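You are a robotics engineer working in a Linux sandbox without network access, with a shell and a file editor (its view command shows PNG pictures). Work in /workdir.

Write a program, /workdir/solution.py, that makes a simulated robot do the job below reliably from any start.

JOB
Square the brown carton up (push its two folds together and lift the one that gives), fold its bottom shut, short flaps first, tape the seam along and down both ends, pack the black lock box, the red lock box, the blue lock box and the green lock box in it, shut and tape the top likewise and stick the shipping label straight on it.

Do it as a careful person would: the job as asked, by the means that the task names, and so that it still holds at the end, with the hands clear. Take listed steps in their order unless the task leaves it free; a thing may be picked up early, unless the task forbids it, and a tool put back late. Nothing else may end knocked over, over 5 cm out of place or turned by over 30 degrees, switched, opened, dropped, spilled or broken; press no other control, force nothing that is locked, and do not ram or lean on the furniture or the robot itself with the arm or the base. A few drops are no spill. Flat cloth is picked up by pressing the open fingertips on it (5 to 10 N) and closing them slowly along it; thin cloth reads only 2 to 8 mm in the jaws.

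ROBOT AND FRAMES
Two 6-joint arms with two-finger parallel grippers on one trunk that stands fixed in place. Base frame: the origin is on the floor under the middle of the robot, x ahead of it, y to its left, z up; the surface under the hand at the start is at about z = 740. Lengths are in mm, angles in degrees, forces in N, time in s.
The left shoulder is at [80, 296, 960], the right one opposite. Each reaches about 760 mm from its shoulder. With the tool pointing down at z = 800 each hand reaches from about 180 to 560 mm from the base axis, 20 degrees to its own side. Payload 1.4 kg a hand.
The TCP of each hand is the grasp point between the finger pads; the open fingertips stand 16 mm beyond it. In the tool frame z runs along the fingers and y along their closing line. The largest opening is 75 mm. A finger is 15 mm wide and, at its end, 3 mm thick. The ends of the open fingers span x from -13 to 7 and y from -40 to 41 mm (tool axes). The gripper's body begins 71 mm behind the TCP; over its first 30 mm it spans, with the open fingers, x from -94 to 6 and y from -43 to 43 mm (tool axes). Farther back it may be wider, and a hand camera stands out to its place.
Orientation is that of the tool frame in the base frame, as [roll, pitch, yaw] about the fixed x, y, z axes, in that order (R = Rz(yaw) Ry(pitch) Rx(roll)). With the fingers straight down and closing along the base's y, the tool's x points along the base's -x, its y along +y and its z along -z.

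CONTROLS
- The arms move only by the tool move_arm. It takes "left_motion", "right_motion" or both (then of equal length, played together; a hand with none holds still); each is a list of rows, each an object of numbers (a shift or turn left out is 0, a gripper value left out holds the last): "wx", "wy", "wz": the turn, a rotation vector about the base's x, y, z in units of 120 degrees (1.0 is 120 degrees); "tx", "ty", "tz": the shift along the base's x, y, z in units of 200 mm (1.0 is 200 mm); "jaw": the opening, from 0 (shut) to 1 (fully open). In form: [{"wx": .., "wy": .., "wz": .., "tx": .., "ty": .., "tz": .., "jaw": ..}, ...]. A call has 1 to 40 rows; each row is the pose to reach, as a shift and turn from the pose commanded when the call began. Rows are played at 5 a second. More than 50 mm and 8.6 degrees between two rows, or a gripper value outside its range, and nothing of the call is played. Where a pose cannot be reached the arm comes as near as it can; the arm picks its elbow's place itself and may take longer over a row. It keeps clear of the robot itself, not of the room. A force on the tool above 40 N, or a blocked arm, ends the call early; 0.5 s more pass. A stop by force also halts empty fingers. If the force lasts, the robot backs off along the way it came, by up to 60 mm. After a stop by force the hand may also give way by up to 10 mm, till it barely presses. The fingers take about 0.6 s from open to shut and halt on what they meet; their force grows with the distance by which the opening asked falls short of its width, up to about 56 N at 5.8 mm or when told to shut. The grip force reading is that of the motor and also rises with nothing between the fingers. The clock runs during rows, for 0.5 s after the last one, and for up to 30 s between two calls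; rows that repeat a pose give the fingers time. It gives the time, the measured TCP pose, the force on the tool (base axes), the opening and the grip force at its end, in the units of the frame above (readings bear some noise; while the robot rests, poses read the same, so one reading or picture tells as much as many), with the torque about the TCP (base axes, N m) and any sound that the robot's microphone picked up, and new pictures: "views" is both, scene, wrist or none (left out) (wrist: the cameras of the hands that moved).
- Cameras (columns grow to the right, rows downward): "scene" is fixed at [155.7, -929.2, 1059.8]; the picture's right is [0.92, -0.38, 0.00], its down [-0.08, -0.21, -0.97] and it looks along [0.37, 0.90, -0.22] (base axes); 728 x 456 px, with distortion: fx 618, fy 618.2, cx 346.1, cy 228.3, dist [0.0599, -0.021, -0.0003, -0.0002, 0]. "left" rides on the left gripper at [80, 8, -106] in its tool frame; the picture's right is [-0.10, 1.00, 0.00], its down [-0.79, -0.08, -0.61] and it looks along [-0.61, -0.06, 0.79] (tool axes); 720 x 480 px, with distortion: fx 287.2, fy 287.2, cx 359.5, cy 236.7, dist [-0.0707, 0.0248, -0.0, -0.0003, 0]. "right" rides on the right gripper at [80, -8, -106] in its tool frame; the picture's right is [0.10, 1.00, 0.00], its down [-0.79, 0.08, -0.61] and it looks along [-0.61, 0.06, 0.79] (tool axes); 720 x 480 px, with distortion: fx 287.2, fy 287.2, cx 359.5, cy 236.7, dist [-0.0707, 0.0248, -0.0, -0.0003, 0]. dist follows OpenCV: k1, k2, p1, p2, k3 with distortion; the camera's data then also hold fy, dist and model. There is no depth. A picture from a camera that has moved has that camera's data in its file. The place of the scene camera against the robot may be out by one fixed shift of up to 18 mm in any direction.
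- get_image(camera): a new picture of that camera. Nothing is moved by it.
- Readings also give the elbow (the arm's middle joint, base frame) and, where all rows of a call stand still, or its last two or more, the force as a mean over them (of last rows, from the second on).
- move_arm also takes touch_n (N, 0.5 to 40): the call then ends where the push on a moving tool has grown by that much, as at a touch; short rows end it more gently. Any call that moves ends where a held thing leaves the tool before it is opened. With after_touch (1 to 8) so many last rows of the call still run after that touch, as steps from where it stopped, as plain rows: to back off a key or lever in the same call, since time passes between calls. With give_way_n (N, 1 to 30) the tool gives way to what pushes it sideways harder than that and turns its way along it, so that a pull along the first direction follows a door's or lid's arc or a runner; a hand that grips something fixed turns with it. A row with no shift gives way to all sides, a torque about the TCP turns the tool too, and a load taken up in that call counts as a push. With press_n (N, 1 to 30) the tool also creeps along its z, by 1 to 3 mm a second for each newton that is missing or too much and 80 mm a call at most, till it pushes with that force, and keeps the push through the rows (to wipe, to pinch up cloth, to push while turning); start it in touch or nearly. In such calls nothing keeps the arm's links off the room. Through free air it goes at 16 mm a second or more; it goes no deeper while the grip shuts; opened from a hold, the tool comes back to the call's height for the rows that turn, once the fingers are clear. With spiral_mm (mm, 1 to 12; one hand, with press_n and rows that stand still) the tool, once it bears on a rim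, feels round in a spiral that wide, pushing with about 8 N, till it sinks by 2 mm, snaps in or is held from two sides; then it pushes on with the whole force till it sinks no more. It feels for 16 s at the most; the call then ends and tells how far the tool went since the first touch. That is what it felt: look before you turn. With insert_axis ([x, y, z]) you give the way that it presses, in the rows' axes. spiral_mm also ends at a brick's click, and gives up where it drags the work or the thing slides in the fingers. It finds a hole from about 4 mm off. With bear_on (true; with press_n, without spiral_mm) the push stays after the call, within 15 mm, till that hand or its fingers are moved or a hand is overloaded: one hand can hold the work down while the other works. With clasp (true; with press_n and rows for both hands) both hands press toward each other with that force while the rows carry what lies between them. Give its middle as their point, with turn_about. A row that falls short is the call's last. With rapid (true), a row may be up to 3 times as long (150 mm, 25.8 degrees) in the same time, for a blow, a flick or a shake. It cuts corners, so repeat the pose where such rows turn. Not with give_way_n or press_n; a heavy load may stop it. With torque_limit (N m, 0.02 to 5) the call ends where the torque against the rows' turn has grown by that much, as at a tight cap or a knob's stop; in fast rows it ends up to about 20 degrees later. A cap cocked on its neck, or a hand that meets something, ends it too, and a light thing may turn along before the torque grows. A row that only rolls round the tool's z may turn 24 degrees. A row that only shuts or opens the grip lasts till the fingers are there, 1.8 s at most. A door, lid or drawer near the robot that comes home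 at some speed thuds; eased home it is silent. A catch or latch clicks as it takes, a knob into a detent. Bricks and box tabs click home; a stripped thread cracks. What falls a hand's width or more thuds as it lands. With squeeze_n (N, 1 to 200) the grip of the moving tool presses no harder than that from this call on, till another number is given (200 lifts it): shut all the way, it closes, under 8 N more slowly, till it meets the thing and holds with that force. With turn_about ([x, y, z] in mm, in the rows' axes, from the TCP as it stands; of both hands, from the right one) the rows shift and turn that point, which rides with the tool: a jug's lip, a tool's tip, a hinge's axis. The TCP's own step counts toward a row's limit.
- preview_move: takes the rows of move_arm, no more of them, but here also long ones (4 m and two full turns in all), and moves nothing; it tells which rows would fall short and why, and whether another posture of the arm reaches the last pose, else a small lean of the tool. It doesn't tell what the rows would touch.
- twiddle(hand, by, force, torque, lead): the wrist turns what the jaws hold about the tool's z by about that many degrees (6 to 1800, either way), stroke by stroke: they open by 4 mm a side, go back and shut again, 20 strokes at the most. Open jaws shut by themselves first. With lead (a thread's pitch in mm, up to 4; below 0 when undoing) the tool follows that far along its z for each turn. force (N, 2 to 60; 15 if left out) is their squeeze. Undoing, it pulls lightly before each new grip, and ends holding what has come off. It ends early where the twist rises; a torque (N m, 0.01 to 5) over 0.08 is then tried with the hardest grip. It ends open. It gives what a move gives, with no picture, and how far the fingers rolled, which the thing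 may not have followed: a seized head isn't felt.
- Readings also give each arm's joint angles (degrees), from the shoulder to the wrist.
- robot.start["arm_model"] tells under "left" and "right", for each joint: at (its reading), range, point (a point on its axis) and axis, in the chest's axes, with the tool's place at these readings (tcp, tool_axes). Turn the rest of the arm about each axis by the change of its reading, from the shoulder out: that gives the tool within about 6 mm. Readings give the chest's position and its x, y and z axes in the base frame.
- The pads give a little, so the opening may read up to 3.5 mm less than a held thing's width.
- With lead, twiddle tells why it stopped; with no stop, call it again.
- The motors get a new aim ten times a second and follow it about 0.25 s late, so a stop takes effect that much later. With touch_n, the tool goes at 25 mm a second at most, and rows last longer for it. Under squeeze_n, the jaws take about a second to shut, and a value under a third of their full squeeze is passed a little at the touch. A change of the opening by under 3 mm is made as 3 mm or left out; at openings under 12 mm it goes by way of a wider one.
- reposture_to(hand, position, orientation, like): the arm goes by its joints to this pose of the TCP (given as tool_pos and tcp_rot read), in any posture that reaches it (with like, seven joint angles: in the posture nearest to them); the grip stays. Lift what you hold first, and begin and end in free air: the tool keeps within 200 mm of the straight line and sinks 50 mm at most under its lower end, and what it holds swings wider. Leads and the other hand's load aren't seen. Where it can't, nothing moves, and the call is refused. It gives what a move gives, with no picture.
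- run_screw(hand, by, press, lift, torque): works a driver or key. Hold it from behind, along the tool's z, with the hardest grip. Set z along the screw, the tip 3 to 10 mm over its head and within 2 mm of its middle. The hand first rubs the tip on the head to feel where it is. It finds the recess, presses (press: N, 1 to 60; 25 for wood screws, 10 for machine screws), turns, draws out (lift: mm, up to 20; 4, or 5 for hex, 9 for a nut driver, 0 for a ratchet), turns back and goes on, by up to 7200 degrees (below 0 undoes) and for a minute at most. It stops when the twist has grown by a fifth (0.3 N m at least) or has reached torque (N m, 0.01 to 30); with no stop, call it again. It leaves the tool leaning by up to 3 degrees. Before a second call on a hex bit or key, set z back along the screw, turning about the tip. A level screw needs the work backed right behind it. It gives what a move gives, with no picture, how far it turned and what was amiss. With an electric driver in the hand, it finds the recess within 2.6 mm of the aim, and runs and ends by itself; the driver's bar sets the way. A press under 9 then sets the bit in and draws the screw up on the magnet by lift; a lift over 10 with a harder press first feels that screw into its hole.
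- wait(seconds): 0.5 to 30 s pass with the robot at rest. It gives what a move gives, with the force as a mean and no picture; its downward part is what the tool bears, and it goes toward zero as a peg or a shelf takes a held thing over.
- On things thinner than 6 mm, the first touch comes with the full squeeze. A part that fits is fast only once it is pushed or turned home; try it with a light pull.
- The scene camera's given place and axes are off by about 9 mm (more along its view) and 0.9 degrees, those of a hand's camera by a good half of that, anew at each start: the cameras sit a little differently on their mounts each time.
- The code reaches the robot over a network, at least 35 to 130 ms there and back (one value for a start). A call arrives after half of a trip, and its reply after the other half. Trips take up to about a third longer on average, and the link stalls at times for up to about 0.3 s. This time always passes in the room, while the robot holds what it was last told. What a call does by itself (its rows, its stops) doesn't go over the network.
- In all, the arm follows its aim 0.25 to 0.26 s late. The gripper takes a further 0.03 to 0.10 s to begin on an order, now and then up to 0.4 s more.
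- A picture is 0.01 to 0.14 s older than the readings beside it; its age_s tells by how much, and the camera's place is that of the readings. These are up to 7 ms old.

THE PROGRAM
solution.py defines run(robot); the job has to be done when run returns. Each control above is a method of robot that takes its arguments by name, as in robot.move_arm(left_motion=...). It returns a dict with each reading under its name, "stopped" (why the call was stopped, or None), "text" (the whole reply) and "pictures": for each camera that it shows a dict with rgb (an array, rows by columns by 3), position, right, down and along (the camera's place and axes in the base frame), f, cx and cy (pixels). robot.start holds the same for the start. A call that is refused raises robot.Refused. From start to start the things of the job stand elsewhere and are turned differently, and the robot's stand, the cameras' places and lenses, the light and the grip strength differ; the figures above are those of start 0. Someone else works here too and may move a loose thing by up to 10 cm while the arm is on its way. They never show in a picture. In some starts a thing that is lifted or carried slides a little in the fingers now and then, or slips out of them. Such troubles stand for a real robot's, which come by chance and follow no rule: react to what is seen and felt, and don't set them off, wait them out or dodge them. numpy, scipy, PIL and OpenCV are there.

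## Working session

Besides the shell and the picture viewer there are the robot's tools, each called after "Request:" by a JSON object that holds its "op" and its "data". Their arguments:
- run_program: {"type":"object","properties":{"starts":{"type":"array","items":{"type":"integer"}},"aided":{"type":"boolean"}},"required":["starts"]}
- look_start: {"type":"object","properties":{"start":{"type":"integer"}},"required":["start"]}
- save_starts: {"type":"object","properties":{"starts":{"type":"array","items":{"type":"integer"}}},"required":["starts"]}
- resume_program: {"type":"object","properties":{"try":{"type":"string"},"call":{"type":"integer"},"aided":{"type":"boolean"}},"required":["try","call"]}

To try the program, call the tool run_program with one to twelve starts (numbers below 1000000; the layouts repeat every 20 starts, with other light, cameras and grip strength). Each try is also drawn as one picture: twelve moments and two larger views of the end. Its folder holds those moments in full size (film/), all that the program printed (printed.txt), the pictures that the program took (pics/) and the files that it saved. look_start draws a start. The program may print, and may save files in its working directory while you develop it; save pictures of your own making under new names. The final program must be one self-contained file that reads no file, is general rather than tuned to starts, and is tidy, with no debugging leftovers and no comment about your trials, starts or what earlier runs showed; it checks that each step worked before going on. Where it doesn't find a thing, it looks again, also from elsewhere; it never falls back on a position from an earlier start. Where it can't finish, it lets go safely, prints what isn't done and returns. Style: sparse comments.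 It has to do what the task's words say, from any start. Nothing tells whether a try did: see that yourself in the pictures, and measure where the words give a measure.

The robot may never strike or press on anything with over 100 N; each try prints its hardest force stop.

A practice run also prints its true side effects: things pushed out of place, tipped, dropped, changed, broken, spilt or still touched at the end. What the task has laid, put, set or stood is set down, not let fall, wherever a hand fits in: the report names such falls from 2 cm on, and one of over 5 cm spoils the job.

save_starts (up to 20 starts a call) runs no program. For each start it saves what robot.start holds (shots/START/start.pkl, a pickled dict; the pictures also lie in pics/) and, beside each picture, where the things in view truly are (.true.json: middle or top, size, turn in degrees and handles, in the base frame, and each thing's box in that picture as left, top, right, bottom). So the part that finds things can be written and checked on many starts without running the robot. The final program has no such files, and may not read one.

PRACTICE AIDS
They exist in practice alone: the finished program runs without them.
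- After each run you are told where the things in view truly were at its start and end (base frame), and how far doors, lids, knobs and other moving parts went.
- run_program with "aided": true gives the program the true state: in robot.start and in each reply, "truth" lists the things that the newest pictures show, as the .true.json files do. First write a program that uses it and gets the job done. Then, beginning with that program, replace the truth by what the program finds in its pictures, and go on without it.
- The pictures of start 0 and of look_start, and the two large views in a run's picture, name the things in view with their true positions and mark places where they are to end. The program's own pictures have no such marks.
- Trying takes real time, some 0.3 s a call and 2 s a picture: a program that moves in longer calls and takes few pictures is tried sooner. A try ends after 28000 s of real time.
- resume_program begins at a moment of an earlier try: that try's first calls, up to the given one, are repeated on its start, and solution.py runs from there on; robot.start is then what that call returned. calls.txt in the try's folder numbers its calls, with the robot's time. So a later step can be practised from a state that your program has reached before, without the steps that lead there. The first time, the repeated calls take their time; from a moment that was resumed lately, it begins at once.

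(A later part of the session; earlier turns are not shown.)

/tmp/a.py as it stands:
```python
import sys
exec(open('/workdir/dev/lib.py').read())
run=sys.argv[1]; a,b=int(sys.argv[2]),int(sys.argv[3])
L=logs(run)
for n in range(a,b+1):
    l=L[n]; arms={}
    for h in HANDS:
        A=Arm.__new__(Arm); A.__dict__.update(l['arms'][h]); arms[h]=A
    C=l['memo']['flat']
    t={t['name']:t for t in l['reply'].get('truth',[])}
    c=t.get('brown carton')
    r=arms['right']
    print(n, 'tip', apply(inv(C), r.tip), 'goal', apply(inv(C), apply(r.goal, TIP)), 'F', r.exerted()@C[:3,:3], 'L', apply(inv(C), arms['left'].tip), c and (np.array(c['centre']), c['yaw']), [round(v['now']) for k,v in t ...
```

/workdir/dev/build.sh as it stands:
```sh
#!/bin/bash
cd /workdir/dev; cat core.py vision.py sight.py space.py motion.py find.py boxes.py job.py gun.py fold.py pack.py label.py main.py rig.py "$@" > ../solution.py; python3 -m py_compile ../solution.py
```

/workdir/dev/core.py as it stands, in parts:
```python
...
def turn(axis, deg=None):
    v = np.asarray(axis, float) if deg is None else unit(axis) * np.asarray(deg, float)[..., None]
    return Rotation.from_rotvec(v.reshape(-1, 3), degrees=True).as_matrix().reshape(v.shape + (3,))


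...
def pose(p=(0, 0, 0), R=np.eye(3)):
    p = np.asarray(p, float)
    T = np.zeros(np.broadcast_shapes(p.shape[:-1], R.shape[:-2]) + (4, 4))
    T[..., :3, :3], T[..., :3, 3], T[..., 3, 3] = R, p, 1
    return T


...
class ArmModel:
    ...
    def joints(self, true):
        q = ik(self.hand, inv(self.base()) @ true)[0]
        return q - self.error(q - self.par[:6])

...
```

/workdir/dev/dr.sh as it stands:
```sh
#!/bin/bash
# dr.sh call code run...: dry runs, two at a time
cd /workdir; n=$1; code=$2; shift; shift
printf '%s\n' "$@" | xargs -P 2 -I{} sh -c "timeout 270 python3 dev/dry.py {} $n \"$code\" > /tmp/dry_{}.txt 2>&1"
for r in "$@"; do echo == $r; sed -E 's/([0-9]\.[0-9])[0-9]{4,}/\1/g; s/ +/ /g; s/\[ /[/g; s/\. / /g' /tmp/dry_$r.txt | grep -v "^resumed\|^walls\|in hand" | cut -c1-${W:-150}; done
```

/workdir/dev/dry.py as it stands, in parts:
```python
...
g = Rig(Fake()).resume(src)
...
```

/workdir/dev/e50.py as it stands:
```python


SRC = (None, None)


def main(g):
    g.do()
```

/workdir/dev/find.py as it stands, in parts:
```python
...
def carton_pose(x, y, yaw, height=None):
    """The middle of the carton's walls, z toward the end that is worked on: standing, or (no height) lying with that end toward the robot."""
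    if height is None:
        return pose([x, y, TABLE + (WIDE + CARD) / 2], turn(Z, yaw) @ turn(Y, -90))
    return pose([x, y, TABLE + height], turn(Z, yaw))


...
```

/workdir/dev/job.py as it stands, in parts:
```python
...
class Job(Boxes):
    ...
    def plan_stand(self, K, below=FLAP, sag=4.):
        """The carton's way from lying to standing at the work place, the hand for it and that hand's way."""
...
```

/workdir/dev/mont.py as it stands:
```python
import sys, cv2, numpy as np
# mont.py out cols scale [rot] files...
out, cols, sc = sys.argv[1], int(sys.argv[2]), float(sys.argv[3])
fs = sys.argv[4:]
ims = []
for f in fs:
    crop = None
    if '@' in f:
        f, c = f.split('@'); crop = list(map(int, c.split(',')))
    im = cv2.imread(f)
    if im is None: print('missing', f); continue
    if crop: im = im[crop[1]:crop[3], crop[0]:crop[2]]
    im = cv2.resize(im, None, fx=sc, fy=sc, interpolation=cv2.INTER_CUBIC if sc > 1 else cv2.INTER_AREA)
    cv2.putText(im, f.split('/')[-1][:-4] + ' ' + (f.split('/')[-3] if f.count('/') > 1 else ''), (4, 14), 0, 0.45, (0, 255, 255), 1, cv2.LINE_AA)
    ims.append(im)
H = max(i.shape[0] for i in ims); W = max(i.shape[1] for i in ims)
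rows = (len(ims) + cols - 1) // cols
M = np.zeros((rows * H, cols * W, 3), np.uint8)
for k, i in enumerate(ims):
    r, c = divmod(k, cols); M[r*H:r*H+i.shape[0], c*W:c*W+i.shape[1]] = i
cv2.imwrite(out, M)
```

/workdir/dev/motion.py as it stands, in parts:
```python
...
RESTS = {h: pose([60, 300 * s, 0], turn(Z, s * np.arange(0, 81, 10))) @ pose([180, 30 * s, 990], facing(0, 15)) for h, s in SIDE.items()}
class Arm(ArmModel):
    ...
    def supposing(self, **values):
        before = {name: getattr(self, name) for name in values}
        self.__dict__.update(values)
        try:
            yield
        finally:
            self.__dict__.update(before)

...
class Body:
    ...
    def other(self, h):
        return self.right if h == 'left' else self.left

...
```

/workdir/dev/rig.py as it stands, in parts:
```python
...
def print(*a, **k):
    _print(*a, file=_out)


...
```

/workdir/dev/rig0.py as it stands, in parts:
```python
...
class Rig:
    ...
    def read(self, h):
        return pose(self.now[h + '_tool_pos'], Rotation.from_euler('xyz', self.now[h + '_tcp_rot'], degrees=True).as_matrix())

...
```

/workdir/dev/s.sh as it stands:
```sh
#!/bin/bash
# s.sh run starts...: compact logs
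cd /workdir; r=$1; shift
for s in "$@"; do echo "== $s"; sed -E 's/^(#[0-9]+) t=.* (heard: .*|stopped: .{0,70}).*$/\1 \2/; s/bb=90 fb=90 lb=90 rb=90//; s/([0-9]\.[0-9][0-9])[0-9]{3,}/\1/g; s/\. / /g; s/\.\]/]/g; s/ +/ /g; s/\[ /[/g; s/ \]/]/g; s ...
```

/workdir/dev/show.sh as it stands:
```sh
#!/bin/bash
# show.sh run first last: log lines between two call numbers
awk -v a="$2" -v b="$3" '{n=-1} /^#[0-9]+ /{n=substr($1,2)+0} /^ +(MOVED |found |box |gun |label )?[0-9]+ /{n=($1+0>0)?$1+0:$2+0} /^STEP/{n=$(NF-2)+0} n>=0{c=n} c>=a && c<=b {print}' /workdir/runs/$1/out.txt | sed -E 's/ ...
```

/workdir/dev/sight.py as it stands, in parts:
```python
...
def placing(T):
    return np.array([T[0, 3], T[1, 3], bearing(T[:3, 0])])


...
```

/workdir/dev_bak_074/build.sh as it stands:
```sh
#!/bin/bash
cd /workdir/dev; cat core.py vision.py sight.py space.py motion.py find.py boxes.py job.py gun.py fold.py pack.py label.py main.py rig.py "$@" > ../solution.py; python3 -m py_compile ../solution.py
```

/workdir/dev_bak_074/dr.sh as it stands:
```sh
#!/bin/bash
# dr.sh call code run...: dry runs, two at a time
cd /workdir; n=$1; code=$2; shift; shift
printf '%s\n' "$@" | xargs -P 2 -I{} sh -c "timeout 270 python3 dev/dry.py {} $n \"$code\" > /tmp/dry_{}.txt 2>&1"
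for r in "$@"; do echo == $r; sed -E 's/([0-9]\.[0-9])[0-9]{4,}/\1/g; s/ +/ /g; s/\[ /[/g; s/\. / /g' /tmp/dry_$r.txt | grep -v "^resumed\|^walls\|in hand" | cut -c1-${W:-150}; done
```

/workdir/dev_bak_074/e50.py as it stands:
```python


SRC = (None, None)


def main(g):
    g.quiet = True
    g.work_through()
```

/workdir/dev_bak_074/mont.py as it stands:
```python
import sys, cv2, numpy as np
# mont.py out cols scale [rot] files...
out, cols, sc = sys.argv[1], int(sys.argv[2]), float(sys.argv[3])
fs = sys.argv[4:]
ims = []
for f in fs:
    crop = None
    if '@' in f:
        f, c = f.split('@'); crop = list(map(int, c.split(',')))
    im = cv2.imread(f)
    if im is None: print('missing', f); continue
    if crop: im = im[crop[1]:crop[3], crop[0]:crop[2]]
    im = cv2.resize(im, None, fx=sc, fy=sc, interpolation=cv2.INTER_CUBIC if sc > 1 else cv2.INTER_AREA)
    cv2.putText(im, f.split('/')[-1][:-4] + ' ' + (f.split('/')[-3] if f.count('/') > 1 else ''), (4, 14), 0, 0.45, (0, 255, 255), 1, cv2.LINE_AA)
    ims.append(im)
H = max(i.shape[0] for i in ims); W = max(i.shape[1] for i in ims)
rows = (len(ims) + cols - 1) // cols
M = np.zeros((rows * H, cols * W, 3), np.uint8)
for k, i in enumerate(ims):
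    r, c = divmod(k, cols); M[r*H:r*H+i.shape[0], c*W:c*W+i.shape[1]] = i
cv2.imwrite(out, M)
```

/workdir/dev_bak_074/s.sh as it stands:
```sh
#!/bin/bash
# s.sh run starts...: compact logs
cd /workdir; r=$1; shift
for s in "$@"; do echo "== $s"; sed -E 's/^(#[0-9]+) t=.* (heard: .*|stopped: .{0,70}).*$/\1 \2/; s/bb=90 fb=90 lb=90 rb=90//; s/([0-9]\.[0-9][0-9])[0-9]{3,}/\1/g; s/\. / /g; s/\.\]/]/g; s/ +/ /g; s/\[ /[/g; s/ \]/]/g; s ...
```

```bash
cd /workdir; python3 /tmp/a.py 089_start251 305 323 | sed 's/  */ /g; s/\[ /[/g'; dev/show.sh 089_start251 318 330; grep -n "^32[0-2] " runs/089_start251/calls.txt; ls runs/089_start251/c32*
```

```text
305 tip [-18.2 -65.1 51.3] goal [-15. -62.5 58. ] F [0.6 -0.3 2.2] L [-464.6 76.5 235. ] (array([506., -45., 742.]), -131.0) [178]
306 tip [-118.2 -147. 198.5] goal [-119.1 -147.6 198.8] F [0.2 0.1 -0.2] L [-96.6 37. 285.3] (array([506., -45., 742.]), -131.0) [178]
307 tip [-15.2 -271. 90.2] goal [-15. -270. 93.] F [-0.2 -0.4 2.2] L [-135.5 40.8 76.8] (array([506., -45., 742.]), -131.0) [178]
308 tip [-19.3 -271.5 90.1] goal [-19.1 -270.5 93. ] F [-0.2 -0.4 2.4] L [-135.3 39.2 5.2] (array([506., -45., 742.]), -131.0) [178]
309 tip [-19.3 -271.6 90. ] goal [-19.1 -270.5 93. ] F [-0.2 -0.4 2.4] L [-135.7 37.2 3.1] (array([506., -45., 742.]), -131.0) [178]
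310 tip [-19.3 -271.7 90. ] goal [-19.1 -270.5 93. ] F [-0.2 -0.3 2.4] L [-140.3 38.4 5.3] (array([506., -45., 742.]), -131.0) [178]
311 tip [-19.3 -271.7 90. ] goal [-19.1 -270.5 93. ] F [-0.2 -0.3 2.4] L [-137.8 39.5 5.6] (array([506., -45., 742.]), -131.0) [178]
312 tip [-19.3 -271.8 89.9] goal [-19.1 -270.5 93. ] F [-0.2 -0.4 2.5] L [-115.8 38.8 8.1] (array([509., -47., 742.]), -133.0) [178]
313 tip [-19.3 -271.8 89.8] goal [-19.1 -270.5 93. ] F [-0.2 -0.4 2.6] L [-115.7 36.9 5.6] (array([509., -47., 742.]), -133.0) [178]
314 tip [-14.4 -270.5 5.8] goal [-15. -270. 5.] F [0. 0.4 -1.7] L [-115.6 36.9 5.5] (array([509., -47., 742.]), -133.0) [178]
315 tip [-17. -273.8 0.8] goal [-15. -270. -0.] F [0.2 0.7 -8.4] L [-115.5 36.9 5.5] (array([509., -47., 742.]), -133.0) [178]
316 tip [-16.4 -273.9 3.6] goal [-15. -270. 6.8] F [-0.1 0.1 2.6] L [-115.5 36.8 5.5] (array([509., -47., 742.]), -133.0) [178]
317 tip [-13.1 -269.8 2.7] goal [-15. -270. 2.8] F [-0.3 0. 0.1] L [-115.5 36.9 5.5] (array([509., -47., 742.]), -133.0) [178]
318 tip [-13.1 -260.4 3.5] goal [-15. -264. 2.8] F [-1.3 3.4 -0.5] L [-115.5 36.9 5.5] (array([509., -47., 742.]), -133.0) [178]
319 tip [-17.8 -245.4 71.8] goal [-15. -243.5 73.7] F [-0.8 3.8 0.6] L [-115.6 37. 5.5] (array([509., -47., 747.]), -133.0) [155]
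320 tip [-16.2 -202.1 122.1] goal [-15. -188.6 127.7] F [-0.4 2.5 0.9] L [-115.5 36.8 5.5] (array([509., -47., 743.]), -133.0) [129]
321 tip [-10.1 -178.9 129.2] goal [-15. -11. 100.8] F [-6.5 12.6 -0.3] L [-108.2 46. 11.7] (array([568., -5., 742.]), -134.0) [167]
322 tip [-10.5 -178.7 129. ] goal [-15. -11. 100.8] F [-6.5 12.5 -0.1] L [-113.9 48.2 7.2] (array([568., -5., 742.]), -134.0) [167]
323 tip [-10.5 -179. 128.8] goal [-10.6 -178.8 128.9] F [-0. 0.1 -0. ] L [-113.9 47.4 7.3] (array([568., -5., 742.]), -134.0) [167]
 MOVED 321 brown carton [59 42 -1] -1 0
 MOVED 321 green lock box [43 34 0] 18 0
#321 | l [455.2 57.8 751.7] err [6.8 2.1 8.7] F [2.7 -4.3 -19.9] w 0.0 | r [384.1 -177 869.2] err [-105.2 -130.9 28.4] F [3.2 13.8 -0.3] w 0.0 stopped: stopped in row 5 (left hand): the force on the tool passed its limit
#322 | l [452.3 63.2 747.2] err [0.2 1.7 -0.2] F [0.2 -0.6 -0.6] w 0.0 | r [383.9 -176.6 869] err [-105.4 -130.5 28.2] F [3.2 13.7 -0.1] w 0.0
#323 | l [451.8 62.5 747.3] err [-0.3 1 -0.1] F [0.1 -0.3 -0.2] w 0.0
Trouble with squaring the carton up: stopped in row 5 (left hand): the force on the tool passed its limit at 40 N (the readings are from after the stop); the commanded pose is now the measured one
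TROUBLE at 323
#324
#325 | l [448.4 72.3 771.1] err [-2.5 1.1 -2.7] F [-0.6 0.5 0.8] w 0.0
#326 | l [449.7 72.2 841] err [-1.1 1 -2.8] F [-0.1 0.1 0.5] w 0.0
#327 | r [381.8 -176.2 895.6] err [0.1 -1.4 -3] F [-0.1 0.2 1.1] w 0.0
#328 | l [449.7 72.1 841.3] err [-1.1 0.9 -2.5] F [-0 0.1 0.5] w 0.0 | r [381.9 -176.2 965.7] err [0.2 -1.4 -2.9] F [-0.1 0.2 1.2] w 0.0
#329 | l [245.6 330.3 974.7] err [-0.1 0.3 0.3] F [0.1 -0.1 -0.2] w 0.0 | r [244.3 -329.9 975.1] err [-1.4 0.1 0.7] F [0.2 0 -0.6] w 0.0
STEP 2 squaring the carton up 329 842.0 82
square [507.8 -47.4 -40.4] [(14.73, 97)] [(14.10, 86)] 48.84
#330 | l [431 73.9 821.8] err [0.8 2.6 1.9] F [2.4 -2.4 -3.3] w 0.0 | r [321.1 -241 830.8] err [-0.1 2.2 -2.2] F [-0.5 -1.4 3.9] w 0.0
320:320 827.6 s move_arm
321:321 829.2 s move_arm
322:322 830.0 s reposture_tols: cannot access 'runs/089_start251/c32*': No such file or directory
```

```bash
cd /workdir; dev/show.sh 089_start251 330 346 | grep -v "^square"; ls runs/089_start251/c3[34]*; grep -n "FLAT_CARTON" dev/*.py | head -5; sed -n '/^class Shape/,/^def like_card/p' dev/sight.py
```

```text
#330 | l [431 73.9 821.8] err [0.8 2.6 1.9] F [2.4 -2.4 -3.3] w 0.0 | r [321.1 -241 830.8] err [-0.1 2.2 -2.2] F [-0.5 -1.4 3.9] w 0.0
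#331 | l [380.2 -37.1 960.7] err [-1.2 -0 0.7] F [0 0.2 -0] w 0.0 | r [369 -184.5 948] err [-1.9 -0.6 -3.8] F [-0.6 -0.6 1.2] w 0.0
 found 331 brown carton [392.8 -40.7 45.5] [(0.23, 255), (0.72, 846), (0.56, 583), (0.52, 562), (0.77, 594)] err [-175.6 -36.9 89.4] 
#332 | l [367.6 -24.4 952.6] err [-1 1.2 -7.4] F [-0.5 0.5 2.6] w 0.0 | r [360 -177.1 949.3] err [-0.9 -1.4 -2.5] F [-0.3 0.3 -0.2] w 0.0
#333 | l [386.2 -55.5 973.8] err [0.1 -0.7 -0.9] F [-0.1 0.3 0.6] w 0.0 | r [351.2 -147 1030.5] err [-0 1.8 -1.4] F [-0.3 -1.2 1.9] w 0.0
 found 333 brown carton [465 -106.4 135.5] [(0.66, 514), (0.79, 845), (0.66, 515), (0.49, 416), (0.53, 564)] err [-103.3 -102.6 179.3] 
#334 | l [245 329.9 977] err [-0.7 -0 2.6] F [0.9 0.2 -2.7] w 0.0 | r [244.6 -330.3 976.4] err [-1.1 -0.3 1.9] F [0.4 0 -1.8] w 0.0
Trouble with squaring the carton up: the flat carton is out of reach
TROUBLE at 334
#335 | l [244.7 329.9 976.9] err [-0.9 -0.1 2.5] F [0.8 0.1 -2.6] w 0.0
#336 | l [240.9 330.7 1002.4] err [-0.9 0.7 -1.5] F [-0.2 -0.3 1.5] w 0.0
#337 | l [244.2 331 1073.5] err [0.9 0.8 -1.1] F [-0.1 -0.2 0.9] w 0.0
#338 | r [240.3 -330 1003.7] err [-1.5 0 -0.3] F [0.1 0 0.4] w 0.0
#339 | r [243.6 -330.7 1074.9] err [-0.6 -0.3 -0.1] F [-0 0.1 0.1] w 0.0
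#340 | l [244.7 329.2 974.5] err [-1 -0.8 0.1] F [-0 0.1 -0] w 0.0 | r [244.6 -331.3 975.7] err [-1.1 -1.3 1.2] F [0.5 0.3 -1.5] w 0.0
STEP 2 squaring the carton up 340 872.9 88
Trouble with squaring the carton up: no room to square the carton up
TROUBLE at 340
#341 | l [244.6 329.1 973.6] err [-1.1 -0.9 -0.8] F [-0.2 0.1 0.7] w 0.0
#342 | l [240.5 331.4 1002] err [-1.3 1.4 -1.9] F [-0.2 -0.4 1.7] w 0.0
#343 | l [243.8 331 1072.4] err [0.5 0.8 -2.2] F [-0.5 -0.4 1.9] w 0.0
#344 | r [239.7 -332 1004.4] err [-2.1 -2 0.5] F [0.4 0.5 -0.5] w 0.0
#345 | r [242.5 -331.4 1074.9] err [-1.6 -1 -0.1] F [0 0.4 0.1] w 0.0
#346 | l [245.9 330 974.8] err [0.2 -0 0.3] F [-0.1 -0 -0.1] w 0.0 | r [248 -331.4 972.2] err [2.3 -1.4 -2.3] F [-0.7 0.4 2.4] w 0.0
STEP 2 squaring the carton up 346 881.7 89
Trouble with squaring the carton up: no room to square the carton up
TROUBLE at 346
runs/089_start251/c330_left.png
runs/089_start251/c330_right.png
runs/089_start251/c331_left.png
runs/089_start251/c331_right.png
runs/089_start251/c332_left.png
runs/089_start251/c332_right.png
runs/089_start251/c333_left.png
runs/089_start251/c333_right.png
dev/find.py:119:        for p in found(FLAT_CARTON, 10, [420, -80, 0], 240, np.arange(-90, 90, 5), .65)[0]:
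dev/find.py:167:        C, spot = self.flat, lambda views: FLAT_CARTON.spot(views, placing(self.flat), (.75, 450), 150, np.arange(-84, 85, 6))
dev/rig.py:145:        r = super().find_flat(*a, **k); self.against('brown carton', self.flat, FLAT_CARTON, 90); return r
dev/sight.py:191:FLAT_CARTON = Shape([rectangle(-119, 119, -40, 109, 9), rectangle(-122, 122, -261, -40, 11)], [like_card], 12)
class Shape:
    """A thing as convex faces that follow from some values (first x, y, yaw), each face with the colour to be expected on it."""

    def __init__(self, faces, likes, step, doubt=(30, 30, 20)):
        self.faces = faces if callable(faces) else lambda p: apply(place(p), np.array(faces))
        self.likes, self.step, self.doubt = likes, step, np.array(doubt, float)

    def likeness(self, face, inner, outer):
        like = lambda t: np.choose(np.minimum(face, len(self.likes) - 1), [f(t) for f in self.likes])
        return like(inner) * (inner[..., 2] > outer[..., 2] if self.likes[0] is like_paper else 1 - .7 * like(outer))

    def rims(self, view, faces, spacing):
        """Points on the outlines in view: each one's face, its weights of the corners, and the way out across the line of sight."""
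        count, corners = faces.shape[:2]
        edges = np.roll(faces, -1, 1) - faces
        parts = np.maximum(norm(edges, axis=-1) / spacing + .5, 1).astype(int).ravel()
        first = np.repeat(np.arange(len(parts)), parts)
        share = np.concatenate([(np.arange(n) + .5) / n for n in parts])[:, None]
        face, eye = first // corners, np.eye(count * corners)
        W = eye[first] * (1 - share) + eye[face * corners + (first + 1) % corners] * share
        P = W @ faces.reshape(-1, 3)
        ray = unit(view.sight(P)[0])
        out = unit(np.cross(edges.reshape(-1, 3)[first], ray) + 1e-9)
        lean = (out * (P - faces.mean(1)[face])).sum(1)
        out *= np.sign(lean)[:, None]
        P = P + 3 * out
        normals = unit(np.cross(edges[:, 0], edges[:, corners // 4]))
        back = (P @ normals.T - (faces[:, 0] * normals).sum(1)) / (ray @ normals.T + 1e-9)
        Q = P[:, None] - back[..., None] * ray[:, None]
        within = ((Q[:, :, None] - faces) * np.cross(normals[:, None], edges)).sum(-1).min(-1) > 0
        kind = np.minimum(np.arange(count), len(self.likes) - 1)
        keep = ~(within & (back > np.where(kind[face, None] == kind, -20, 8))).any(1) & (np.abs(lean) > 2)
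        return face[keep], W[keep], out[keep]

    def search(self, views, guess, span, turns, count=1):
        """The best places and yaws on a grid round a guess."""
        shifts = np.transpose(combinations(*[np.arange(-(s // self.step), s // self.step + 1) * self.step for s in np.broadcast_to(span, 2)], [0.]))
        scores = np.zeros((len(turns), len(shifts)))
        for row, angle in zip(scores, turns):
            faces = self.faces(guess + angle * (np.arange(len(guess)) == 2))
            for view in views:
                face, W, out = self.rims(view, faces, 4 * self.step)
                P = W @ faces.reshape(-1, 3)
                for k in range(0, len(shifts) if len(P) else 0, 4000):
                    (inner, a), (outer, b) = [view.tones(P + s * self.step * out + shifts[k:k + 4000, None]) for s in (-.8, .8)]
                    row[k:k + 4000] += (self.likeness(face, inner, outer) * np.tanh(2 * contrast(inner, outer)) * (a & b)).mean(1)
        found = []
        for n in range(count):
            i, j = np.unravel_index(scores.argmax(), scores.shape)
            found.append(guess + np.r_[shifts[j, :2], turns[i], np.zeros(len(guess) - 3)])
            scores[:, norm(shifts - shifts[j], axis=1) < 35] = -1
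        return found

    def fit(self, views, guess):
        """Draws the outlines onto the edges in the pictures. Gives the values, the share of the outline in view that was met, and the length met."""
        p, spacing = np.array(guess, float), min(self.step, 8)
        across = np.linspace(-1, 1, 33)[:, None]
        for reach in np.geomspace(1.3 * self.step, 2, 5):
            faces, rows = self.faces(p), []
            for view in views:
                face, W, out = self.rims(view, faces, spacing)
                if not len(face):
                    continue
                P = W @ faces.reshape(-1, 3)
                pixel = view.sight(P)[1]
                t, half = (reach + pixel) * across, np.maximum(pixel, reach / 14)
                (deep, _), (inner, a), (outer, b), (beyond, _) = [view.tones(P + (t + s * half)[..., None] * out) for s in (-2.2, -1, 1, 2.2)]
                edge = contrast(inner, outer) * self.likeness(face, deep, beyond)
                peak = np.argmax(np.sqrt(edge) * (1 - .5 * across ** 2), 0), np.arange(len(P))
                crest = np.maximum(edge - .7 * edge[peak], 0) * (np.abs(t - t[peak]) < 2 * half)
                target = (P * out).sum(1) + (crest * t).sum(0) / (crest.sum(0) + 1e-9)
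                strength = ramp(edge[peak], .04, .3) * (peak[0] % 32 > 0)
                rows.append([x[(a & b)[10:23].all(0)] for x in (W, out, target, strength, .4 + .6 * pixel)])
            if sum(len(r[0]) for r in rows) < 6:
                return p, 0., 0.
            W, out, target, strength, noise = map(np.concatenate, zip(*rows))
            miss = lambda p: (W @ self.faces(p).reshape(-1, 3) * out).sum(1) - target
            J = np.array([miss(p + d) - miss(p - d) for d in .5 * np.eye(len(p))]).T
            for width in reach / np.array([1, 2, 3, 5]):
                r = miss(p)
                w = strength / (noise + width / 3) ** 2 / (1 + (r / (noise + width)) ** 2) ** 2 / 2
                p = p - np.linalg.solve(J.T * w @ J + np.diag(self.doubt ** -2), J.T @ (w * r) + (p - guess) / self.doubt ** 2)
        met = ramp(strength, 0, .4) * ramp(np.abs(miss(p)) / noise, 4, 2)
        return p, met.mean(), met.sum() * spacing

    def spot(self, views, guess, least, span=120, turns=np.arange(-48, 49, 6), right=lambda p: True):
        """The values that fit best, near a guess or else within a span of it; None where too little of the outline is met."""
        guess = np.array(guess, float)
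        fits = [self.fit(views, guess)]
        if fits[0][1] < (1 + least[0]) / 2 or fits[0][2] < least[1] or not right(fits[0][0]):
            fits += [self.fit(views, p) for p in self.search(views, guess, span, turns, 4)]
        fits = [f for f in fits if right(f[0])]
        self.fits = fits  # dev
        fits = [f for f in fits if f[1] > least[0] and f[2] > least[1]]
        return max(fits, key=lambda f: f[1] * f[2])[0] if fits else None

    def stays(self, views, known):
        """Whether pictures from close by agree with the known values."""
        p, share, length = Shape(self.faces, self.likes, self.step, np.r_[4, 4, 2, self.doubt[3:] / 6]).fit(views, known)
        self.fits = [(p, share, length)]  # dev
        print('   stays', (p - known)[:3], round(share, 2), round(length))  # dev
        return share > .6 and length > 250 and norm((p - known)[:3] * [1, 1, 2]) < 9

    def carried(self, views, F, doubt, slips):
        """The true pose of a thing in the hand that should be at F and may have slipped by one of the given amounts."""
        local = self.faces(np.zeros(3)) - TABLE * Z
        moved = lambda p: F @ pose(p[:3], turn(p[3:]))
        free = Shape(lambda p: apply(moved(p), local), self.likes, self.step, doubt)
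        p, share, length = max((free.fit(views, np.array(slip, float)) for slip in slips), key=lambda f: f[1] * f[2])
        return moved(p), share, length


def place(p, z=TABLE):
    return pose([p[0], p[1], z], turn(Z, p[2]))


def placing(T):
    return np.array([T[0, 3], T[1, 3], bearing(T[:3, 0])])


def rectangle(x0, x1, y0, y1, z=0.):
    return np.array([[x0, y0, z], [x1, y0, z], [x1, y1, z], [x0, y1, z]], float)


def ring(corners, parts=4):
    return np.linspace(corners, np.roll(corners, -1, 0), parts, endpoint=False, axis=1).reshape(-1, 3)


def circle(x, y, z, radius):
    return np.array([[x, y, z] + radius * heading(a) for a in np.arange(16) * 22.5])


BOX_TOP = Shape([rectangle(-43, 43, -23.3, 23.3, 36)], [like_paper], 5)
PACKED_TOP = Shape([rectangle(-43, 43, -23.3, 23.3, 36 + FLOOR)], [like_paper], 5)
LABEL_TOP = Shape([rectangle(-38, 38, -57, 57, 75)], [like_paper], 6)
STUCK_LABEL = Shape([rectangle(-38, 38, -57, 57, 95)], [like_paper], 6)
HELD_LABEL = Shape([[[-38, *a], [38, *a], [38, *b], [-38, *b]] for a, b in (((-15, 0), (18, -1)), ((18, -1), (50, -6)), ((50, -6), (97, -17)))], [like_paper], 6)
FLAT_CARTON = Shape([rectangle(-119, 119, -40, 109, 9), rectangle(-122, 122, -261, -40, 11)], [like_card], 12)
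GUN_HANDLE = [ring(rectangle(-154, -24, -29, -10, z)) for z in (46, 15)] + [ring(rectangle(-154, -24, 15, 46, y)[:, [0, 2, 1]]) for y in (-29, -10)]
GUN_FACES = np.array([circle(35, 7, 6, 55.3), circle(35, 7, 54, 55.3), circle(35, 7, 54, 37.2)] + GUN_HANDLE)
GUN = Shape(GUN_FACES[[1, 2, 3, 5, 6]], [like_tape, like_blue], 8)
OVERTURNED = pose(27 * Z, turn(Y, -4) @ turn(X, 180)) @ pose(-29 * Z)
GUN_PLATE = Shape([apply(OVERTURNED, [[-41, 22, 0], [67, 22, 0], [151, -47, 0], [143, -53, 0], [-38, -34, 0]])], [like_paper], 7)
ON_EDGE = [pose([0, -29, z], turn(X, -90) @ turn(Z, angle)) for z, angle in ((48.5, -22), (86.5, 49.7), (46, 186.4))]
GUN_RESTS = [(GUN, pose(), .65), (GUN_PLATE, OVERTURNED, .9)] + [(Shape(apply(R, GUN_FACES), [like_tape, like_tape, like_blue], 8), R, .65) for R in ON_EDGE]
LEAFLET = Shape([[[-210, -98, 2], [210, -98, 2], [210, 52, 262], [-210, 52, 262]]], [like_paper], 18)
BOX_TONES = {'black': (0, 0), 'red': (.75, -.05), 'blue': (-.33, .45), 'green': (-.45, -.27)}


def box_colour(views, B):
    border = apply(B, ring(rectangle(-45.5, 45.5, -26, 26, 36), 10))[None]
    tones = np.concatenate([t[m] for t, m in (v.tones(border) for v in views)] + [np.zeros((1, 3))])
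    return min(BOX_TONES, key=lambda c: np.median(norm(tones[:, :2] - BOX_TONES[c], axis=1)))


def table_outline(plan):
    mask = cv2.morphologyEx(((like_table(plan.tone / 1000) > .5) & (plan.free > 0)).astype(np.uint8), cv2.MORPH_OPEN, np.ones((9, 9)))
    count, parts, stats, _ = cv2.connectedComponentsWithStats(mask)
    large = np.isin(parts, 1 + np.flatnonzero(stats[1:, cv2.CC_STAT_AREA] > 4000))
    return cv2.convexHull(plan.grid[large][:, :2].astype(np.float32))
```

```bash
cd /workdir; python3 dev/mont.py v/m.png 2 0.7 runs/089_start251/c331_left.png runs/089_start251/c331_right.png runs/089_start251/c333_left.png runs/089_start251/c333_right.png
```

```text
(no output)
```

View /workdir/v/m.png

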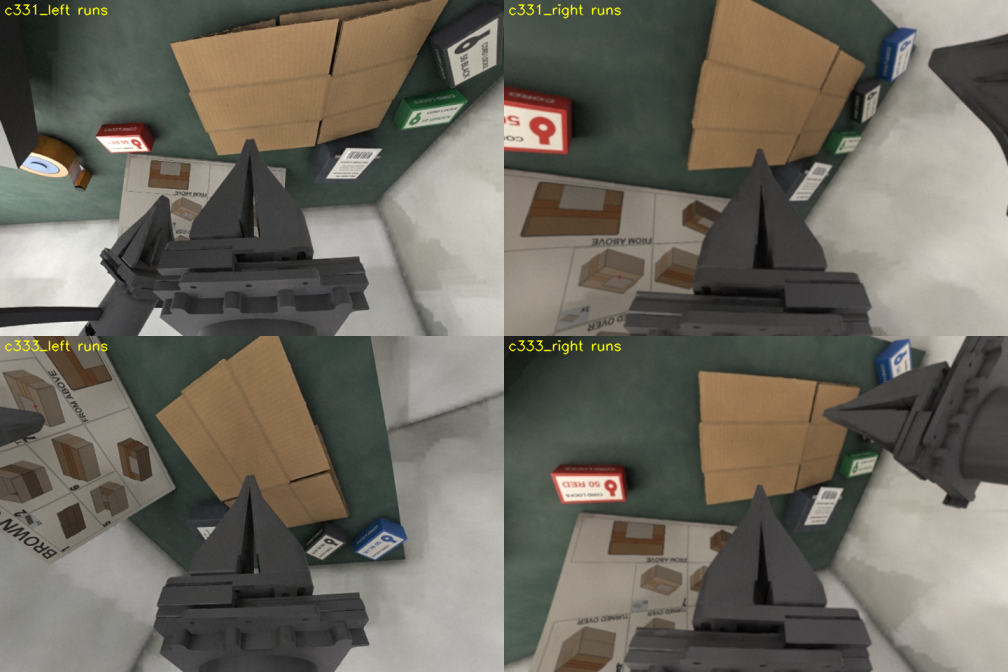

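```bash
cd /workdir; G="Trouble|stopped|RECOV|^square|skim|pin |drag" W=200 T=30 dev/s.sh 089 248; G="Trouble|stand|TIGHT|aside|found .* carton|lay " W=170 T=26 dev/s.sh 089 264
```

```text
== 248
square [458.1 -96.3 8.6] [(15.575, 33)] [(15.0, 136)] 49.575
drag [353.8 -145.4 28.6] [458.1 -96.3 8.6] right 15.0 120 0 0 -75
square [439.1 -114.7 20.7] [(15.575, 33)] [(15.0, 136)] 42.67
Trouble with squaring the carton up: an arm fell short of its aim
square [438.1 -116 22] [(13.40, 25)] [(14.78, 111)] 38.97
Trouble with squaring the carton up: an arm fell short of its aim
square [438.2 -116.2 22] [(12.66, 24)] [(13.89, 111)] 36.80
Trouble with squaring the carton up: an arm fell short of its aim
square [438.2 -116.4 22.1] [(10.76, 16)] [(14.15, 186)] 33.81
square [450.7 -112.5 12.1] [(13.59, 104)] [(14.15, 186)] 44.68
square [438.7 -112.5 12.1] [(12.71, 34)] [(14.15, 186)] 44.68
square [450.7 -92.5 12.1] [(13.59, 104)] [(14.15, 186)] 44.68
square [438.7 -92.5 12.1] [(12.71, 34)] [(14.15, 186)] 44.68
square [450.7 -132.5 12.1] [(13.59, 104)] [(14.15, 186)] 44.68
square [438.7 -132.5 12.1] [(12.71, 34)] [(14.15, 186)] 44.68
square [476.7 -131.6 -7.9] [(13.59, 104)] [(14.15, 186)] 47.21
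square [464.7 -131.6 -7.9] [(13.59, 104)] [(14.15, 186)] 46.20
square [476.7 -131.6 -7.9] [(13.59, 104)] [(14.15, 186)] 45.25
square [476.7 -131.6 -7.9] [(13.59, 104)] [(14.15, 186)] 45.25
square [476.7 -131.6 -7.9] [(13.59, 104)] [(14.15, 186)] 45.25
square [476.7 -131.6 -7.9] [(13.59, 104)] [(14.15, 186)] 45.25
drag [439.3 -113.4 21] [476.7 -131.6 -7.9] right 14.50 0 0 0 -75
square [449.5 -127.5 14.4] [(13.59, 104)] [(14.15, 186)] 44.68
skim left 2.7 2.55
pin 4.5 2.7 2.5 [-114.7 69.5 5.2]
skim right 1.7 3.48
square [452 -89.3 19] [(13.59, 104)] [(14.15, 186)] 43.79
skim left 3.8 4.71
pin 4.5 3.8 2.3 [-112.9 73.6 6.2]
skim right 1.4 4.41
== 264
Trouble with turning it over: no free way for the left hand to [311 -169 908]
lay 63.31 [(0, 51, 255), (-45, 51, 75)] [(23.69, 857), (19.61, 269)]
 found 210 carton [440.3 -111.8 818.2] 40.1 shear 0.4 [-1 1 3 1] [(0.88, 1233)] err [-1.5 -2.8 -0.1 -0.2]
 found 216 carton [437.2 -111.5 818.2] 39.8 shear 0.5 [-2 1 5 1] [(0.97, 2194)] err [-2.1 -1.6 -0.2 -0.3]
lay 63.31 [(0, 51, 255), (-45, 51, 75)] [(23.69, 857), (19.61, 269)]
 found 217 carton [437.2 -111.5 818.2] 39.8 shear 0.5 [-2 1 5 1] [(0.85, 1164)] err [-2.1 -1.7 -0.1 -0.3]
 found 223 carton [436.4 -111.3 818.2] 40.3 shear 0.5 [-3 1 5 1] [(0.97, 2186)] err [-2 -1.9 -0.1 -0.3]
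lay 63.31 [(0, 51, 255), (-45, 51, 75)] [(23.69, 857), (19.61, 269)]
 found 224 carton [436.4 -111.3 818.2] 40.3 shear 0.5 [-3 1 5 1] [(0.85, 1187)] err [-1.9 -1.9 -0.1 -0.3]
 found 230 carton [435.9 -111.6 818.2] 40.2 shear 0.2 [-3 1 5 1] [(0.96, 2169)] err [-2.4 -1.5 -0.2 -0.2]
lay 63.31 [(0, 51, 255), (-45, 51, 75)] [(23.69, 857), (19.61, 269)]
 found 231 carton [435.9 -111.6 818.2] 40.2 shear 0.2 [-3 1 5 1] [(0.84, 1142)] err [-2.4 -1.6 -0.1 -0.2]
 found 237 carton [436.2 -111.9 818.2] 40.4 shear 0.6 [-3 1 5 1] [(0.96, 2200)] err [-2 -1.9 -0.2 -0.3]
lay 63.31 [(0, 51, 255), (-45, 51, 75)] [(23.69, 857), (19.61, 269)]
 found 238 carton [436.2 -111.9 818.2] 40.4 shear 0.6 [-3 1 5 1] [(0.85, 1180)] err [-2.1 -1.9 -0.1 -0.3]
 found 244 carton [436.2 -112.1 818.2] 40.1 shear 0.4 [-3 1 5 1] [(0.96, 2172)] err [-2.2 -1.7 -0.2 -0.4]
lay 63.31 [(0, 51, 255), (-45, 51, 75)] [(23.69, 857), (19.61, 269)]
 found 245 carton [436.2 -112.1 818.2] 40.1 shear 0.4 [-3 1 5 1] [(0.86, 1190)] err [-2.2 -1.7 -0.1 -0.4]
 found 251 carton [435.7 -110.9 818.2] 40.4 shear 0.3 [-2 1 5 1] [(0.96, 2159)] err [-2.1 -1.4 -0.1 -0.3]
lay 63.31 [(0, 51, 255), (-45, 51, 75)] [(23.69, 857), (19.61, 269)]
 found 252 carton [435.7 -110.9 818.2] 40.4 shear 0.3 [-2 1 5 1] [(0.83, 1162)] err [-2.2 -1.4 -0.1 -0.3]
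 found 258 carton [436.1 -111.5 818.2] 40.4 shear 0.4 [-2 1 5 1] [(0.95, 2161)] err [-1.9 -1.9 -0.2 -0.2]
lay 63.31 [(0, 51, 255), (-45, 51, 75)] [(23.69, 857), (19.61, 269)]
 found 259 carton [436.1 -111.5 818.2] 40.4 shear 0.4 [-2 1 5 1] [(0.84, 1188)] err [-2 -2 -0.1 -0.2]
 found 265 carton [436.2 -111.9 818.2] 40.5 shear 0.2 [-3 1 5 1] [(0.96, 2164)] err [-2.2 -1.5 -0.1 -0.2]
Trouble with turning it over: the carton does not stand in its place
```

```bash
cd /workdir; G="Trouble|stand|TIGHT|aside|lay |STEP 5|TROUBLE" W=170 T=60 dev/s.sh 089 264 | head -40; cat dev/dry.py; dev/show.sh 089_start248 44 56 | cut -c1-330
```

```text
== 264
STEP 3 standing it on end 46 177.2 37
stand left (7.2, 25, -30, 90, -20)
STEP 5 turning it over 158 420.6 57
lay 65.75 [(0, 58, 45), (-45, 58, 180)] [(24.0, 867), (21.75, 300)]
stand left (3.2, 0, -45, 90, -20)
 aside right 167 [240 -330 990]
Trouble with turning it over: no free way for the left hand to [312 -168 908]
TROUBLE at 168
STEP 5 turning it over 175 469.8 65
stand left (2.5, 0, -45, 90, -20)
 aside right 175 [240 -330 990]
Trouble with turning it over: no free way for the left hand to [312 -167 908]
TROUBLE at 176
STEP 5 turning it over 183 489.7 70
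stand left (0.5, 0, -45, 90, -20)
 aside right 183 [240 -330 990]
 TIGHT left 184 other -4.0
Trouble with turning it over: no free way for the left hand to [310 -169 908]
TROUBLE at 184
STEP 5 turning it over 191 508.7 74
stand left (0.4, 0, -45, 90, -20)
 aside right 191 [240 -330 990]
 TIGHT left 192 other -4.0
Trouble with turning it over: no free way for the left hand to [311 -169 908]
TROUBLE at 192
STEP 5 turning it over 199 528.9 79
lay 63.31 [(0, 51, 255), (-45, 51, 75)] [(23.69, 857), (19.61, 269)]
lay 63.31 [(0, 51, 255), (-45, 51, 75)] [(23.69, 857), (19.61, 269)]
lay 63.31 [(0, 51, 255), (-45, 51, 75)] [(23.69, 857), (19.61, 269)]
lay 63.31 [(0, 51, 255), (-45, 51, 75)] [(23.69, 857), (19.61, 269)]
lay 63.31 [(0, 51, 255), (-45, 51, 75)] [(23.69, 857), (19.61, 269)]
lay 63.31 [(0, 51, 255), (-45, 51, 75)] [(23.69, 857), (19.61, 269)]
lay 63.31 [(0, 51, 255), (-45, 51, 75)] [(23.69, 857), (19.61, 269)]
lay 63.31 [(0, 51, 255), (-45, 51, 75)] [(23.69, 857), (19.61, 269)]
Trouble with turning it over: the carton does not stand in its place
TROUBLE at 265
# dry run against a perfect robot and perfect sight: dry.py run call [experiment code]
import os, sys
os.makedirs('/tmp/dry%d' % os.getpid(), exist_ok=True); os.chdir('/tmp/dry%d' % os.getpid())
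open('out.txt','w').close()
exec(open('/workdir/solution.py').read())
src, n0 = sys.argv[1], int(sys.argv[2])
class Fake:
    Refused = Exception
    def __init__(s):
        l = [l for l in pickle.load(open(f'/workdir/runs/{src}/log2.pkl','rb')) if l['n']==n0][0]; s.start = dict(l['reply']); s.r = dict(s.start)
    def move_arm(s, **a):
        r = dict(s.r); r.pop('pictures', None); r['truth'] = []
        for h in HANDS:
            if h+'_motion' in a:
                T = fk(h, g.arms[h].q)
                r[h+'_tool_pos'] = list(T[:3,3]); r[h+'_tcp_rot'] = list(Rotation.from_matrix(T[:3,:3]).as_euler('xyz', degrees=True))
                n = len(a[h+'_motion']); j = a[h+'_motion'][-1].get('jaw')
                if j is not None: r[h+'_gripper_width'] = 75*j or {20: 55, 200: 22, 15: 22}.get(a.get('squeeze_n'), 3 * ('squeeze_n' in a))
        r['time'] = round(r['time']+n*.2+.6,1); r['stopped']=None; r['heard']='rip' if g.carrying=='gun' else None
        s.r = r
        return r
class V:
    T = pose(); hide = lambda *a: 0; hand = 'right'
Seeing.seen = lambda s, *a: [V()]
def _find(self, name, target, spot, views=(), hands=HANDS, far=330., wide=None):
    if not views: self.watch(target, hands, far)
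    if name == 'carton':
        K = self.carton; return np.array([*K[:2, 3], bearing(K[:3, 1]) - 90, 0, *self.flaps.values()])
    if name == 'label' and self.carrying: return pose()
    if name == 'label' and self.labelled: return placing(self.label_place())
    if name == "tape gun": return self.gun
    return placing({'flat carton': self.flat, 'tape gun': self.gun, 'label': self.label}.get(name, self.boxes.get(name.split()[0])))
Seeing.find = _find
Shape.fit = lambda s, v, p: (np.array(p, float), 1, 1000 - abs(p[3]))
Shape.carried = lambda s, v, F, *a: (F, 1, 1000)
Shape.fits = []
Rig.wall_angle = lambda s: 0
Shape.spot = lambda s, v, p, *a: p; View.hide = Rig.show_packed = Rig.show_label = Rig.state = Rig.against = Rig.show_box = Rig.show_gun = Rig.frame = Rig.survey = lambda *a: None
Rig.inspect_carton = Rig.find_carton = Seeing.find_carton; Shape.stays = lambda *a: True
g = Rig(Fake()).resume(src)
g.__dict__.setdefault('home', g.gun); g.__dict__.pop('seen', 0)
try: exec(sys.argv[3]) if len(sys.argv) > 3 else main(g)
except Failed as e: print('FAILED', e)
except Exception as e:
    import traceback; print(traceback.format_exc()[-900:])
_print(''.join(l for l in open('out.txt') if l[0] != '#')[-int(os.environ.get('N', 6000)):], 'end', g.reply['time'], round(time.process_time()), flush=True)
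os._exit(0)
#44 | l [291.4 -121.2 744.2] err [5.1 3 -25.1] F [-5.1 2.7 7.1] w 0.0 left hand out of reach, approached as far as the arm can: row 2 (row 2: the arm would meet the robot's body; short by 10.0 mm and 0.0 degrees)
STEP 2 squaring the carton up 49 153.5 33
square [438.1 -116 22] [(13.40, 25)] [(14.78, 111)] 38.97
 found 50 brown carton [438.2 -116.2 22] [(0.95, 1212)] err None 
#52 | l [297.3 -129.7 745.7] err [0.3 0.2 5.8] F [1.1 -0.8 -9.4] w 0.0 left hand out of reach, approached as far as the arm can: row 2 (row 2: the arm would meet the robot's body; short by 5.0 mm and 1.0 degrees)
Trouble with squaring the carton up: an arm fell short of its aim
TROUBLE at 53
#55 | l [291.4 -122.1 744.2] err [5.2 3.4 -25.2] F [-5.2 2.7 7.1] w 0.0 left hand out of reach, approached as far as the arm can: row 2 (row 2: the arm would meet the robot's body; short by 10.0 mm and 0.0 degrees)
```

```bash
cd /workdir; for s in 248 256 260 261 262 263 264 265 267 270 278; do echo $s $(grep -E "^stand|^work" runs/089_start$s/out.txt | head -4 | sed -E 's/([0-9]\.[0-9])[0-9]{3,}/\1/g' | tr '\n' ' '); done; dev/build.sh e50.py; cat > /tmp/c.txt <<'E'
exec(open('/tmp/c.py').read())
E
cat > /tmp/c.py <<'E'
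orig = g.ranked
for alone in (True, False):
    def ranked(h, T, skip=(), width=None, bonus=0., al=True, most=15, count=200):
        o = g.other(h)
        with o.supposing(q=o.joints(RESTS[o.hand][3])):
            return orig(h, T, skip, width, bonus, alone, most, count)
    g.ranked = ranked
    for x in (36, 56, 76, 96):
        row = []
        for y in (0, 25):
            for dy in (0, -15):
                p = g.plan_stand(carton_pose(*placing(g.work @ pose([x, y, 0], turn(Z, dy)))), 2)
                row.append((p and p[1][0], g.info[0]))
        print(alone, x, row)
E
dev/dr.sh 166 "exec(open('/tmp/c.py').read())" 089_start264
```

```text
248 work [ 410. -115. 39.] 100.0 57.4 stand left (7.2, 25, -30, 90, -20) stand left (6.7, 0, -30, 90, -20)
256 work [ 425. -135. 39.] 100.0 107.7 stand left (7.8, 0, -45, 90, -20) stand left (7.8, 0, -45, 90, -20)
260 work [ 425. -135. 39.] 100.0 56.6 stand left (7.2, 0, -55, 90, -20)
261 work [410. -95. 39.] 100.0 106.7 stand left (7.8, 0, -45, 90, -20) stand left (8.3, 0, -30, 90, -20)
262 work [ 425. -135. 39.] 100.0 57.5 stand left (7.8, 0, -45, 90, -20) stand left (7.8, 0, -45, 90, -20)
263 work [ 440. -135. 39.] 100.0 8.6 stand left (0.5, 0, -45, 90, -20) stand left (7.8, 0, -45, 90, -20)
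264 work [ 410. -135. 39.] 100.0 109.7 stand left (7.2, 25, -30, 90, -20) stand left (3.2, 0, -45, 90, -20) stand left (2.5, 0, -45, 90, -20)
265 work [ 440. -135. 39.] 100.0 7.8 stand left (7.8, 0, -45, 90, -20) stand left (7.8, 0, -45, 90, -20)
267 work [ 440. -135. 39.] 100.0 8.6 stand left (7.8, 0, -45, 90, -20) stand left (7.8, 0, -45, 90, -20)
270 work [ 425. -135. 39.] 100.0 58.3 stand left (7.8, 0, -45, 90, -20) stand left (8.5, 0, -30, 90, -20)
278 work [ 440. -135. 39.] 100.0 8.6 stand left (7.8, 0, -45, 90, -20) stand left (7.8, 0, -45, 90, -20)
== 089_start264
True 36 [('l', 2.3), ('l', 3.9), ('l', -0.3), ('l', 2.8)]
True 56 [('l', 7.8), ('l', 8.5), ('l', 6.3), ('l', 8.5)]
True 76 [('l', 8.5), ('l', 8.5), ('l', 8.5), ('l', 8.5)]
True 96 [('l', 8.5), ('l', 8.5), ('l', 8.5), ('l', 8.5)]
False 36 [(None, -4.1), ('l', 2.3), (None, -5.9), ('r', -1.6)]
False 56 [('l', 7.4), ('l', 8.4), ('l', 3.8), ('l', 8.5)]
False 76 [('l', 8.5), ('l', 8.5), ('l', 7.8), ('l', 8.5)]
False 96 [('l', 8.5), ('l', 8.5), ('l', 8.5), ('l', 8.5)]
 end 448.7 3
```

```bash
cd /workdir; grep -n "STEP 4" runs/089_start260/out.txt | head -3; dev/show.sh 089_start260 118 166 | cut -c1-200 | head -70
```

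```text
64:STEP 4 folding and taping the bottom 131 356.7 39
109:STEP 4 folding and taping the bottom 176 470.3 55
150:STEP 4 folding and taping the bottom 209 555.0 67
 found 121 carton [438.9 -87.1 818.2] -26.3 shear 1.9 [-1 -0 3 4] [(0.92, 2548)] err [-0.4 1.9 -0.4 -0.7]
 K [435.4 -89.5 818.6] yaw -26.4 z [-0.9, 0.44, 0.0] rw=92
shear 1.90
STEP 3 standing it on end 121 329.7 37
stand left (7.2, 0, -55, 90, -20)
 stays [-0 0.4 1.5] 0.9 872
 found 123 carton [438.9 -87.1 818.2] -26.3 shear 1.9 [-1 -0 3 4] [(0.9, 872)] err [-0.4 1.9 -0.6 -0.8]
 K [435.4 -89.5 818.9] yaw -26.3 z [-0.9, 0.44, -0.0] rw=92
 MOVED 126 brown carton [-75 -88 132] 64 92
 MOVED 127 brown carton [4 -2 -9] 0 91
 3.1 K [422.8 -134.3 861.4] yaw 37.1 rw=88
 found 131 carton [428.8 -134.9 860.5] 38.9 shear -2.5 [-1 -3 -1 -2] [(0.87, 2948)] err [1.9 -1.3 -0.6 0.9]
 K [422.3 -134 861.1] yaw 37.2 rw=88
STEP 4 folding and taping the bottom 131 356.7 39
move gun [460 -440 60] -70 0 0 30.0
 stays [-0.2 -3.3 0.4] 0.88 544
 found 132 blue tape gun [468.3 -413.4 14.7] [(0.88, 544)] err [-0 2.8 -0.1] 
 in hand gun [0.3 0 5.9]
 gun 134 21.7 ('err', array([-1.5, -0.2, -1.8]), -0.1, 0) F [0.2 0.1 0.4]
 found 141 blue tape gun [459.6 -436.4 60.2] [(0.98, 1166)] err [-2 2.9 0.4] 
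 found 142 carton [429.8 -134.9 860.5] 38.3 shear -1.8 [-1 -3 -1 -3] [(0.86, 2567)] err [3 -1.3 -0.6 0.3]
 K [422.3 -134 861.1] yaw 37.2 rw=88
short 32.66
 stays [3 5.1 4.4] 0.66 1439
 found 144 carton [428.9 -135.4 860.5] 38.9 shear -2.7 [-1 -3 -2 -2] [(0.88, 3067)] err [2.1 -1.8 -0.6 0.9]
 K [422.3 -134 861.1] yaw 37.2 rw=88
 148 20 [2.3 -2.9 -1.1] [-2.8 3.3 -0.5] K [419.5 -130.2 861.2] yaw 38.0 lb=28 rb=14 rw=89
 149 35 [2 -2.5 -1.5] [-3.1 4.1 -3.1] K [416.5 -126.2 861.2] yaw 38.0 lb=43 rb=17 rw=89
 150 50 [1.7 -2.2 -2.2] [-2.6 3.4 -4.2] K [416.7 -125.7 861.2] yaw 38.1 lb=58 rb=35 rw=89
 151 70 [1.6 -2.2 -3.6] [-3.1 3.7 -4.9] K [416.5 -125.5 861.2] yaw 38.2 lb=74 rb=45 rw=89
 152 90 [1.8 -2.5 -4.4] [-2.8 4.4 -7.6] K [416.3 -125.5 861.2] yaw 38.2 lb=93 rb=47 rw=89
 MOVED 153 brown carton [-7 8 0] 4 90
 153 105 [1.4 -1.8 -3.6] [-2.8 2.3 -6.1] K [402.3 -109.7 861.2] yaw 42.9 lb=109 rb=22 rw=92
 154 118 [0.1 -0.1 -2.5] [-0.8 2 -11.3] K [402.7 -108.2 861.1] yaw 43.0 lb=112 rb=22 rw=92
 MOVED 155 brown carton [-27 18 0] -2 90
 found 157 carton [387 -94.2 860.5] 41.2 shear 0.5 [0 63 -4 67] [(0.19, 477), (0.62, 1529), (0.36, 1298), (0.28, 768), (0.37, 1189)] err [4.4 -0.4 -0.7 0.1]
 K [378.6 -93.5 861.2] yaw 40.3 lb=64 rb=22 rw=91
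lay 65.75 [(0, 58, 45), (-45, 51, 195)] [(24.0, 867), (21.75, 277)]
 stays [-5.1 1 -0.5] 0.77 1316
 found 158 carton [387 -94.2 860.5] 41.2 shear 0.5 [0 63 -4 67] [(0.77, 1316)] err [4.5 -0.4 -0.7 0.2]
 K [378.5 -93.5 861.2] yaw 40.2 lb=64 rb=22 rw=91
 160 [-0.2 -4.5 5] [1 -0.4 1.7] K [380.3 -94.7 861.7] yaw 40.2 lb=64 rb=22 rw=91
 MOVED 161 brown carton [40 -42 -1] 0 90
 161 [0.9 -0.8 0.6] [-1.7 -2.2 -0.1] K [420.5 -137.2 861.3] yaw 39.9 lb=64 rb=22 rw=91
 found 164 carton [427.2 -137 860.5] 40.7 shear 0.2 [-1 61 -1 69] [(0.81, 2596)] err [2.1 -0.3 -0.7 -0.1]
 K [420.5 -137 861.2] yaw 40.0 lb=64 rb=22 rw=91
 pinch 0 37.8 [1 80 80 90 11.4] [14.4]
 pinch 180 28.6 [-1 90 80 -90 12.9] [13.9]
long [(37.76, 0), (28.56, 180)]
 stays [-3.2 -0.8 -0.6] 0.83 1653
 found 165 carton [427.2 -137 860.5] 40.7 shear 0.2 [-1 61 -1 69] [(0.83, 1653)] err [2.1 -0.5 -0.7 -0.1]
 K [420.5 -136.8 861.2] yaw 40.0 lb=64 rb=22 rw=91
```

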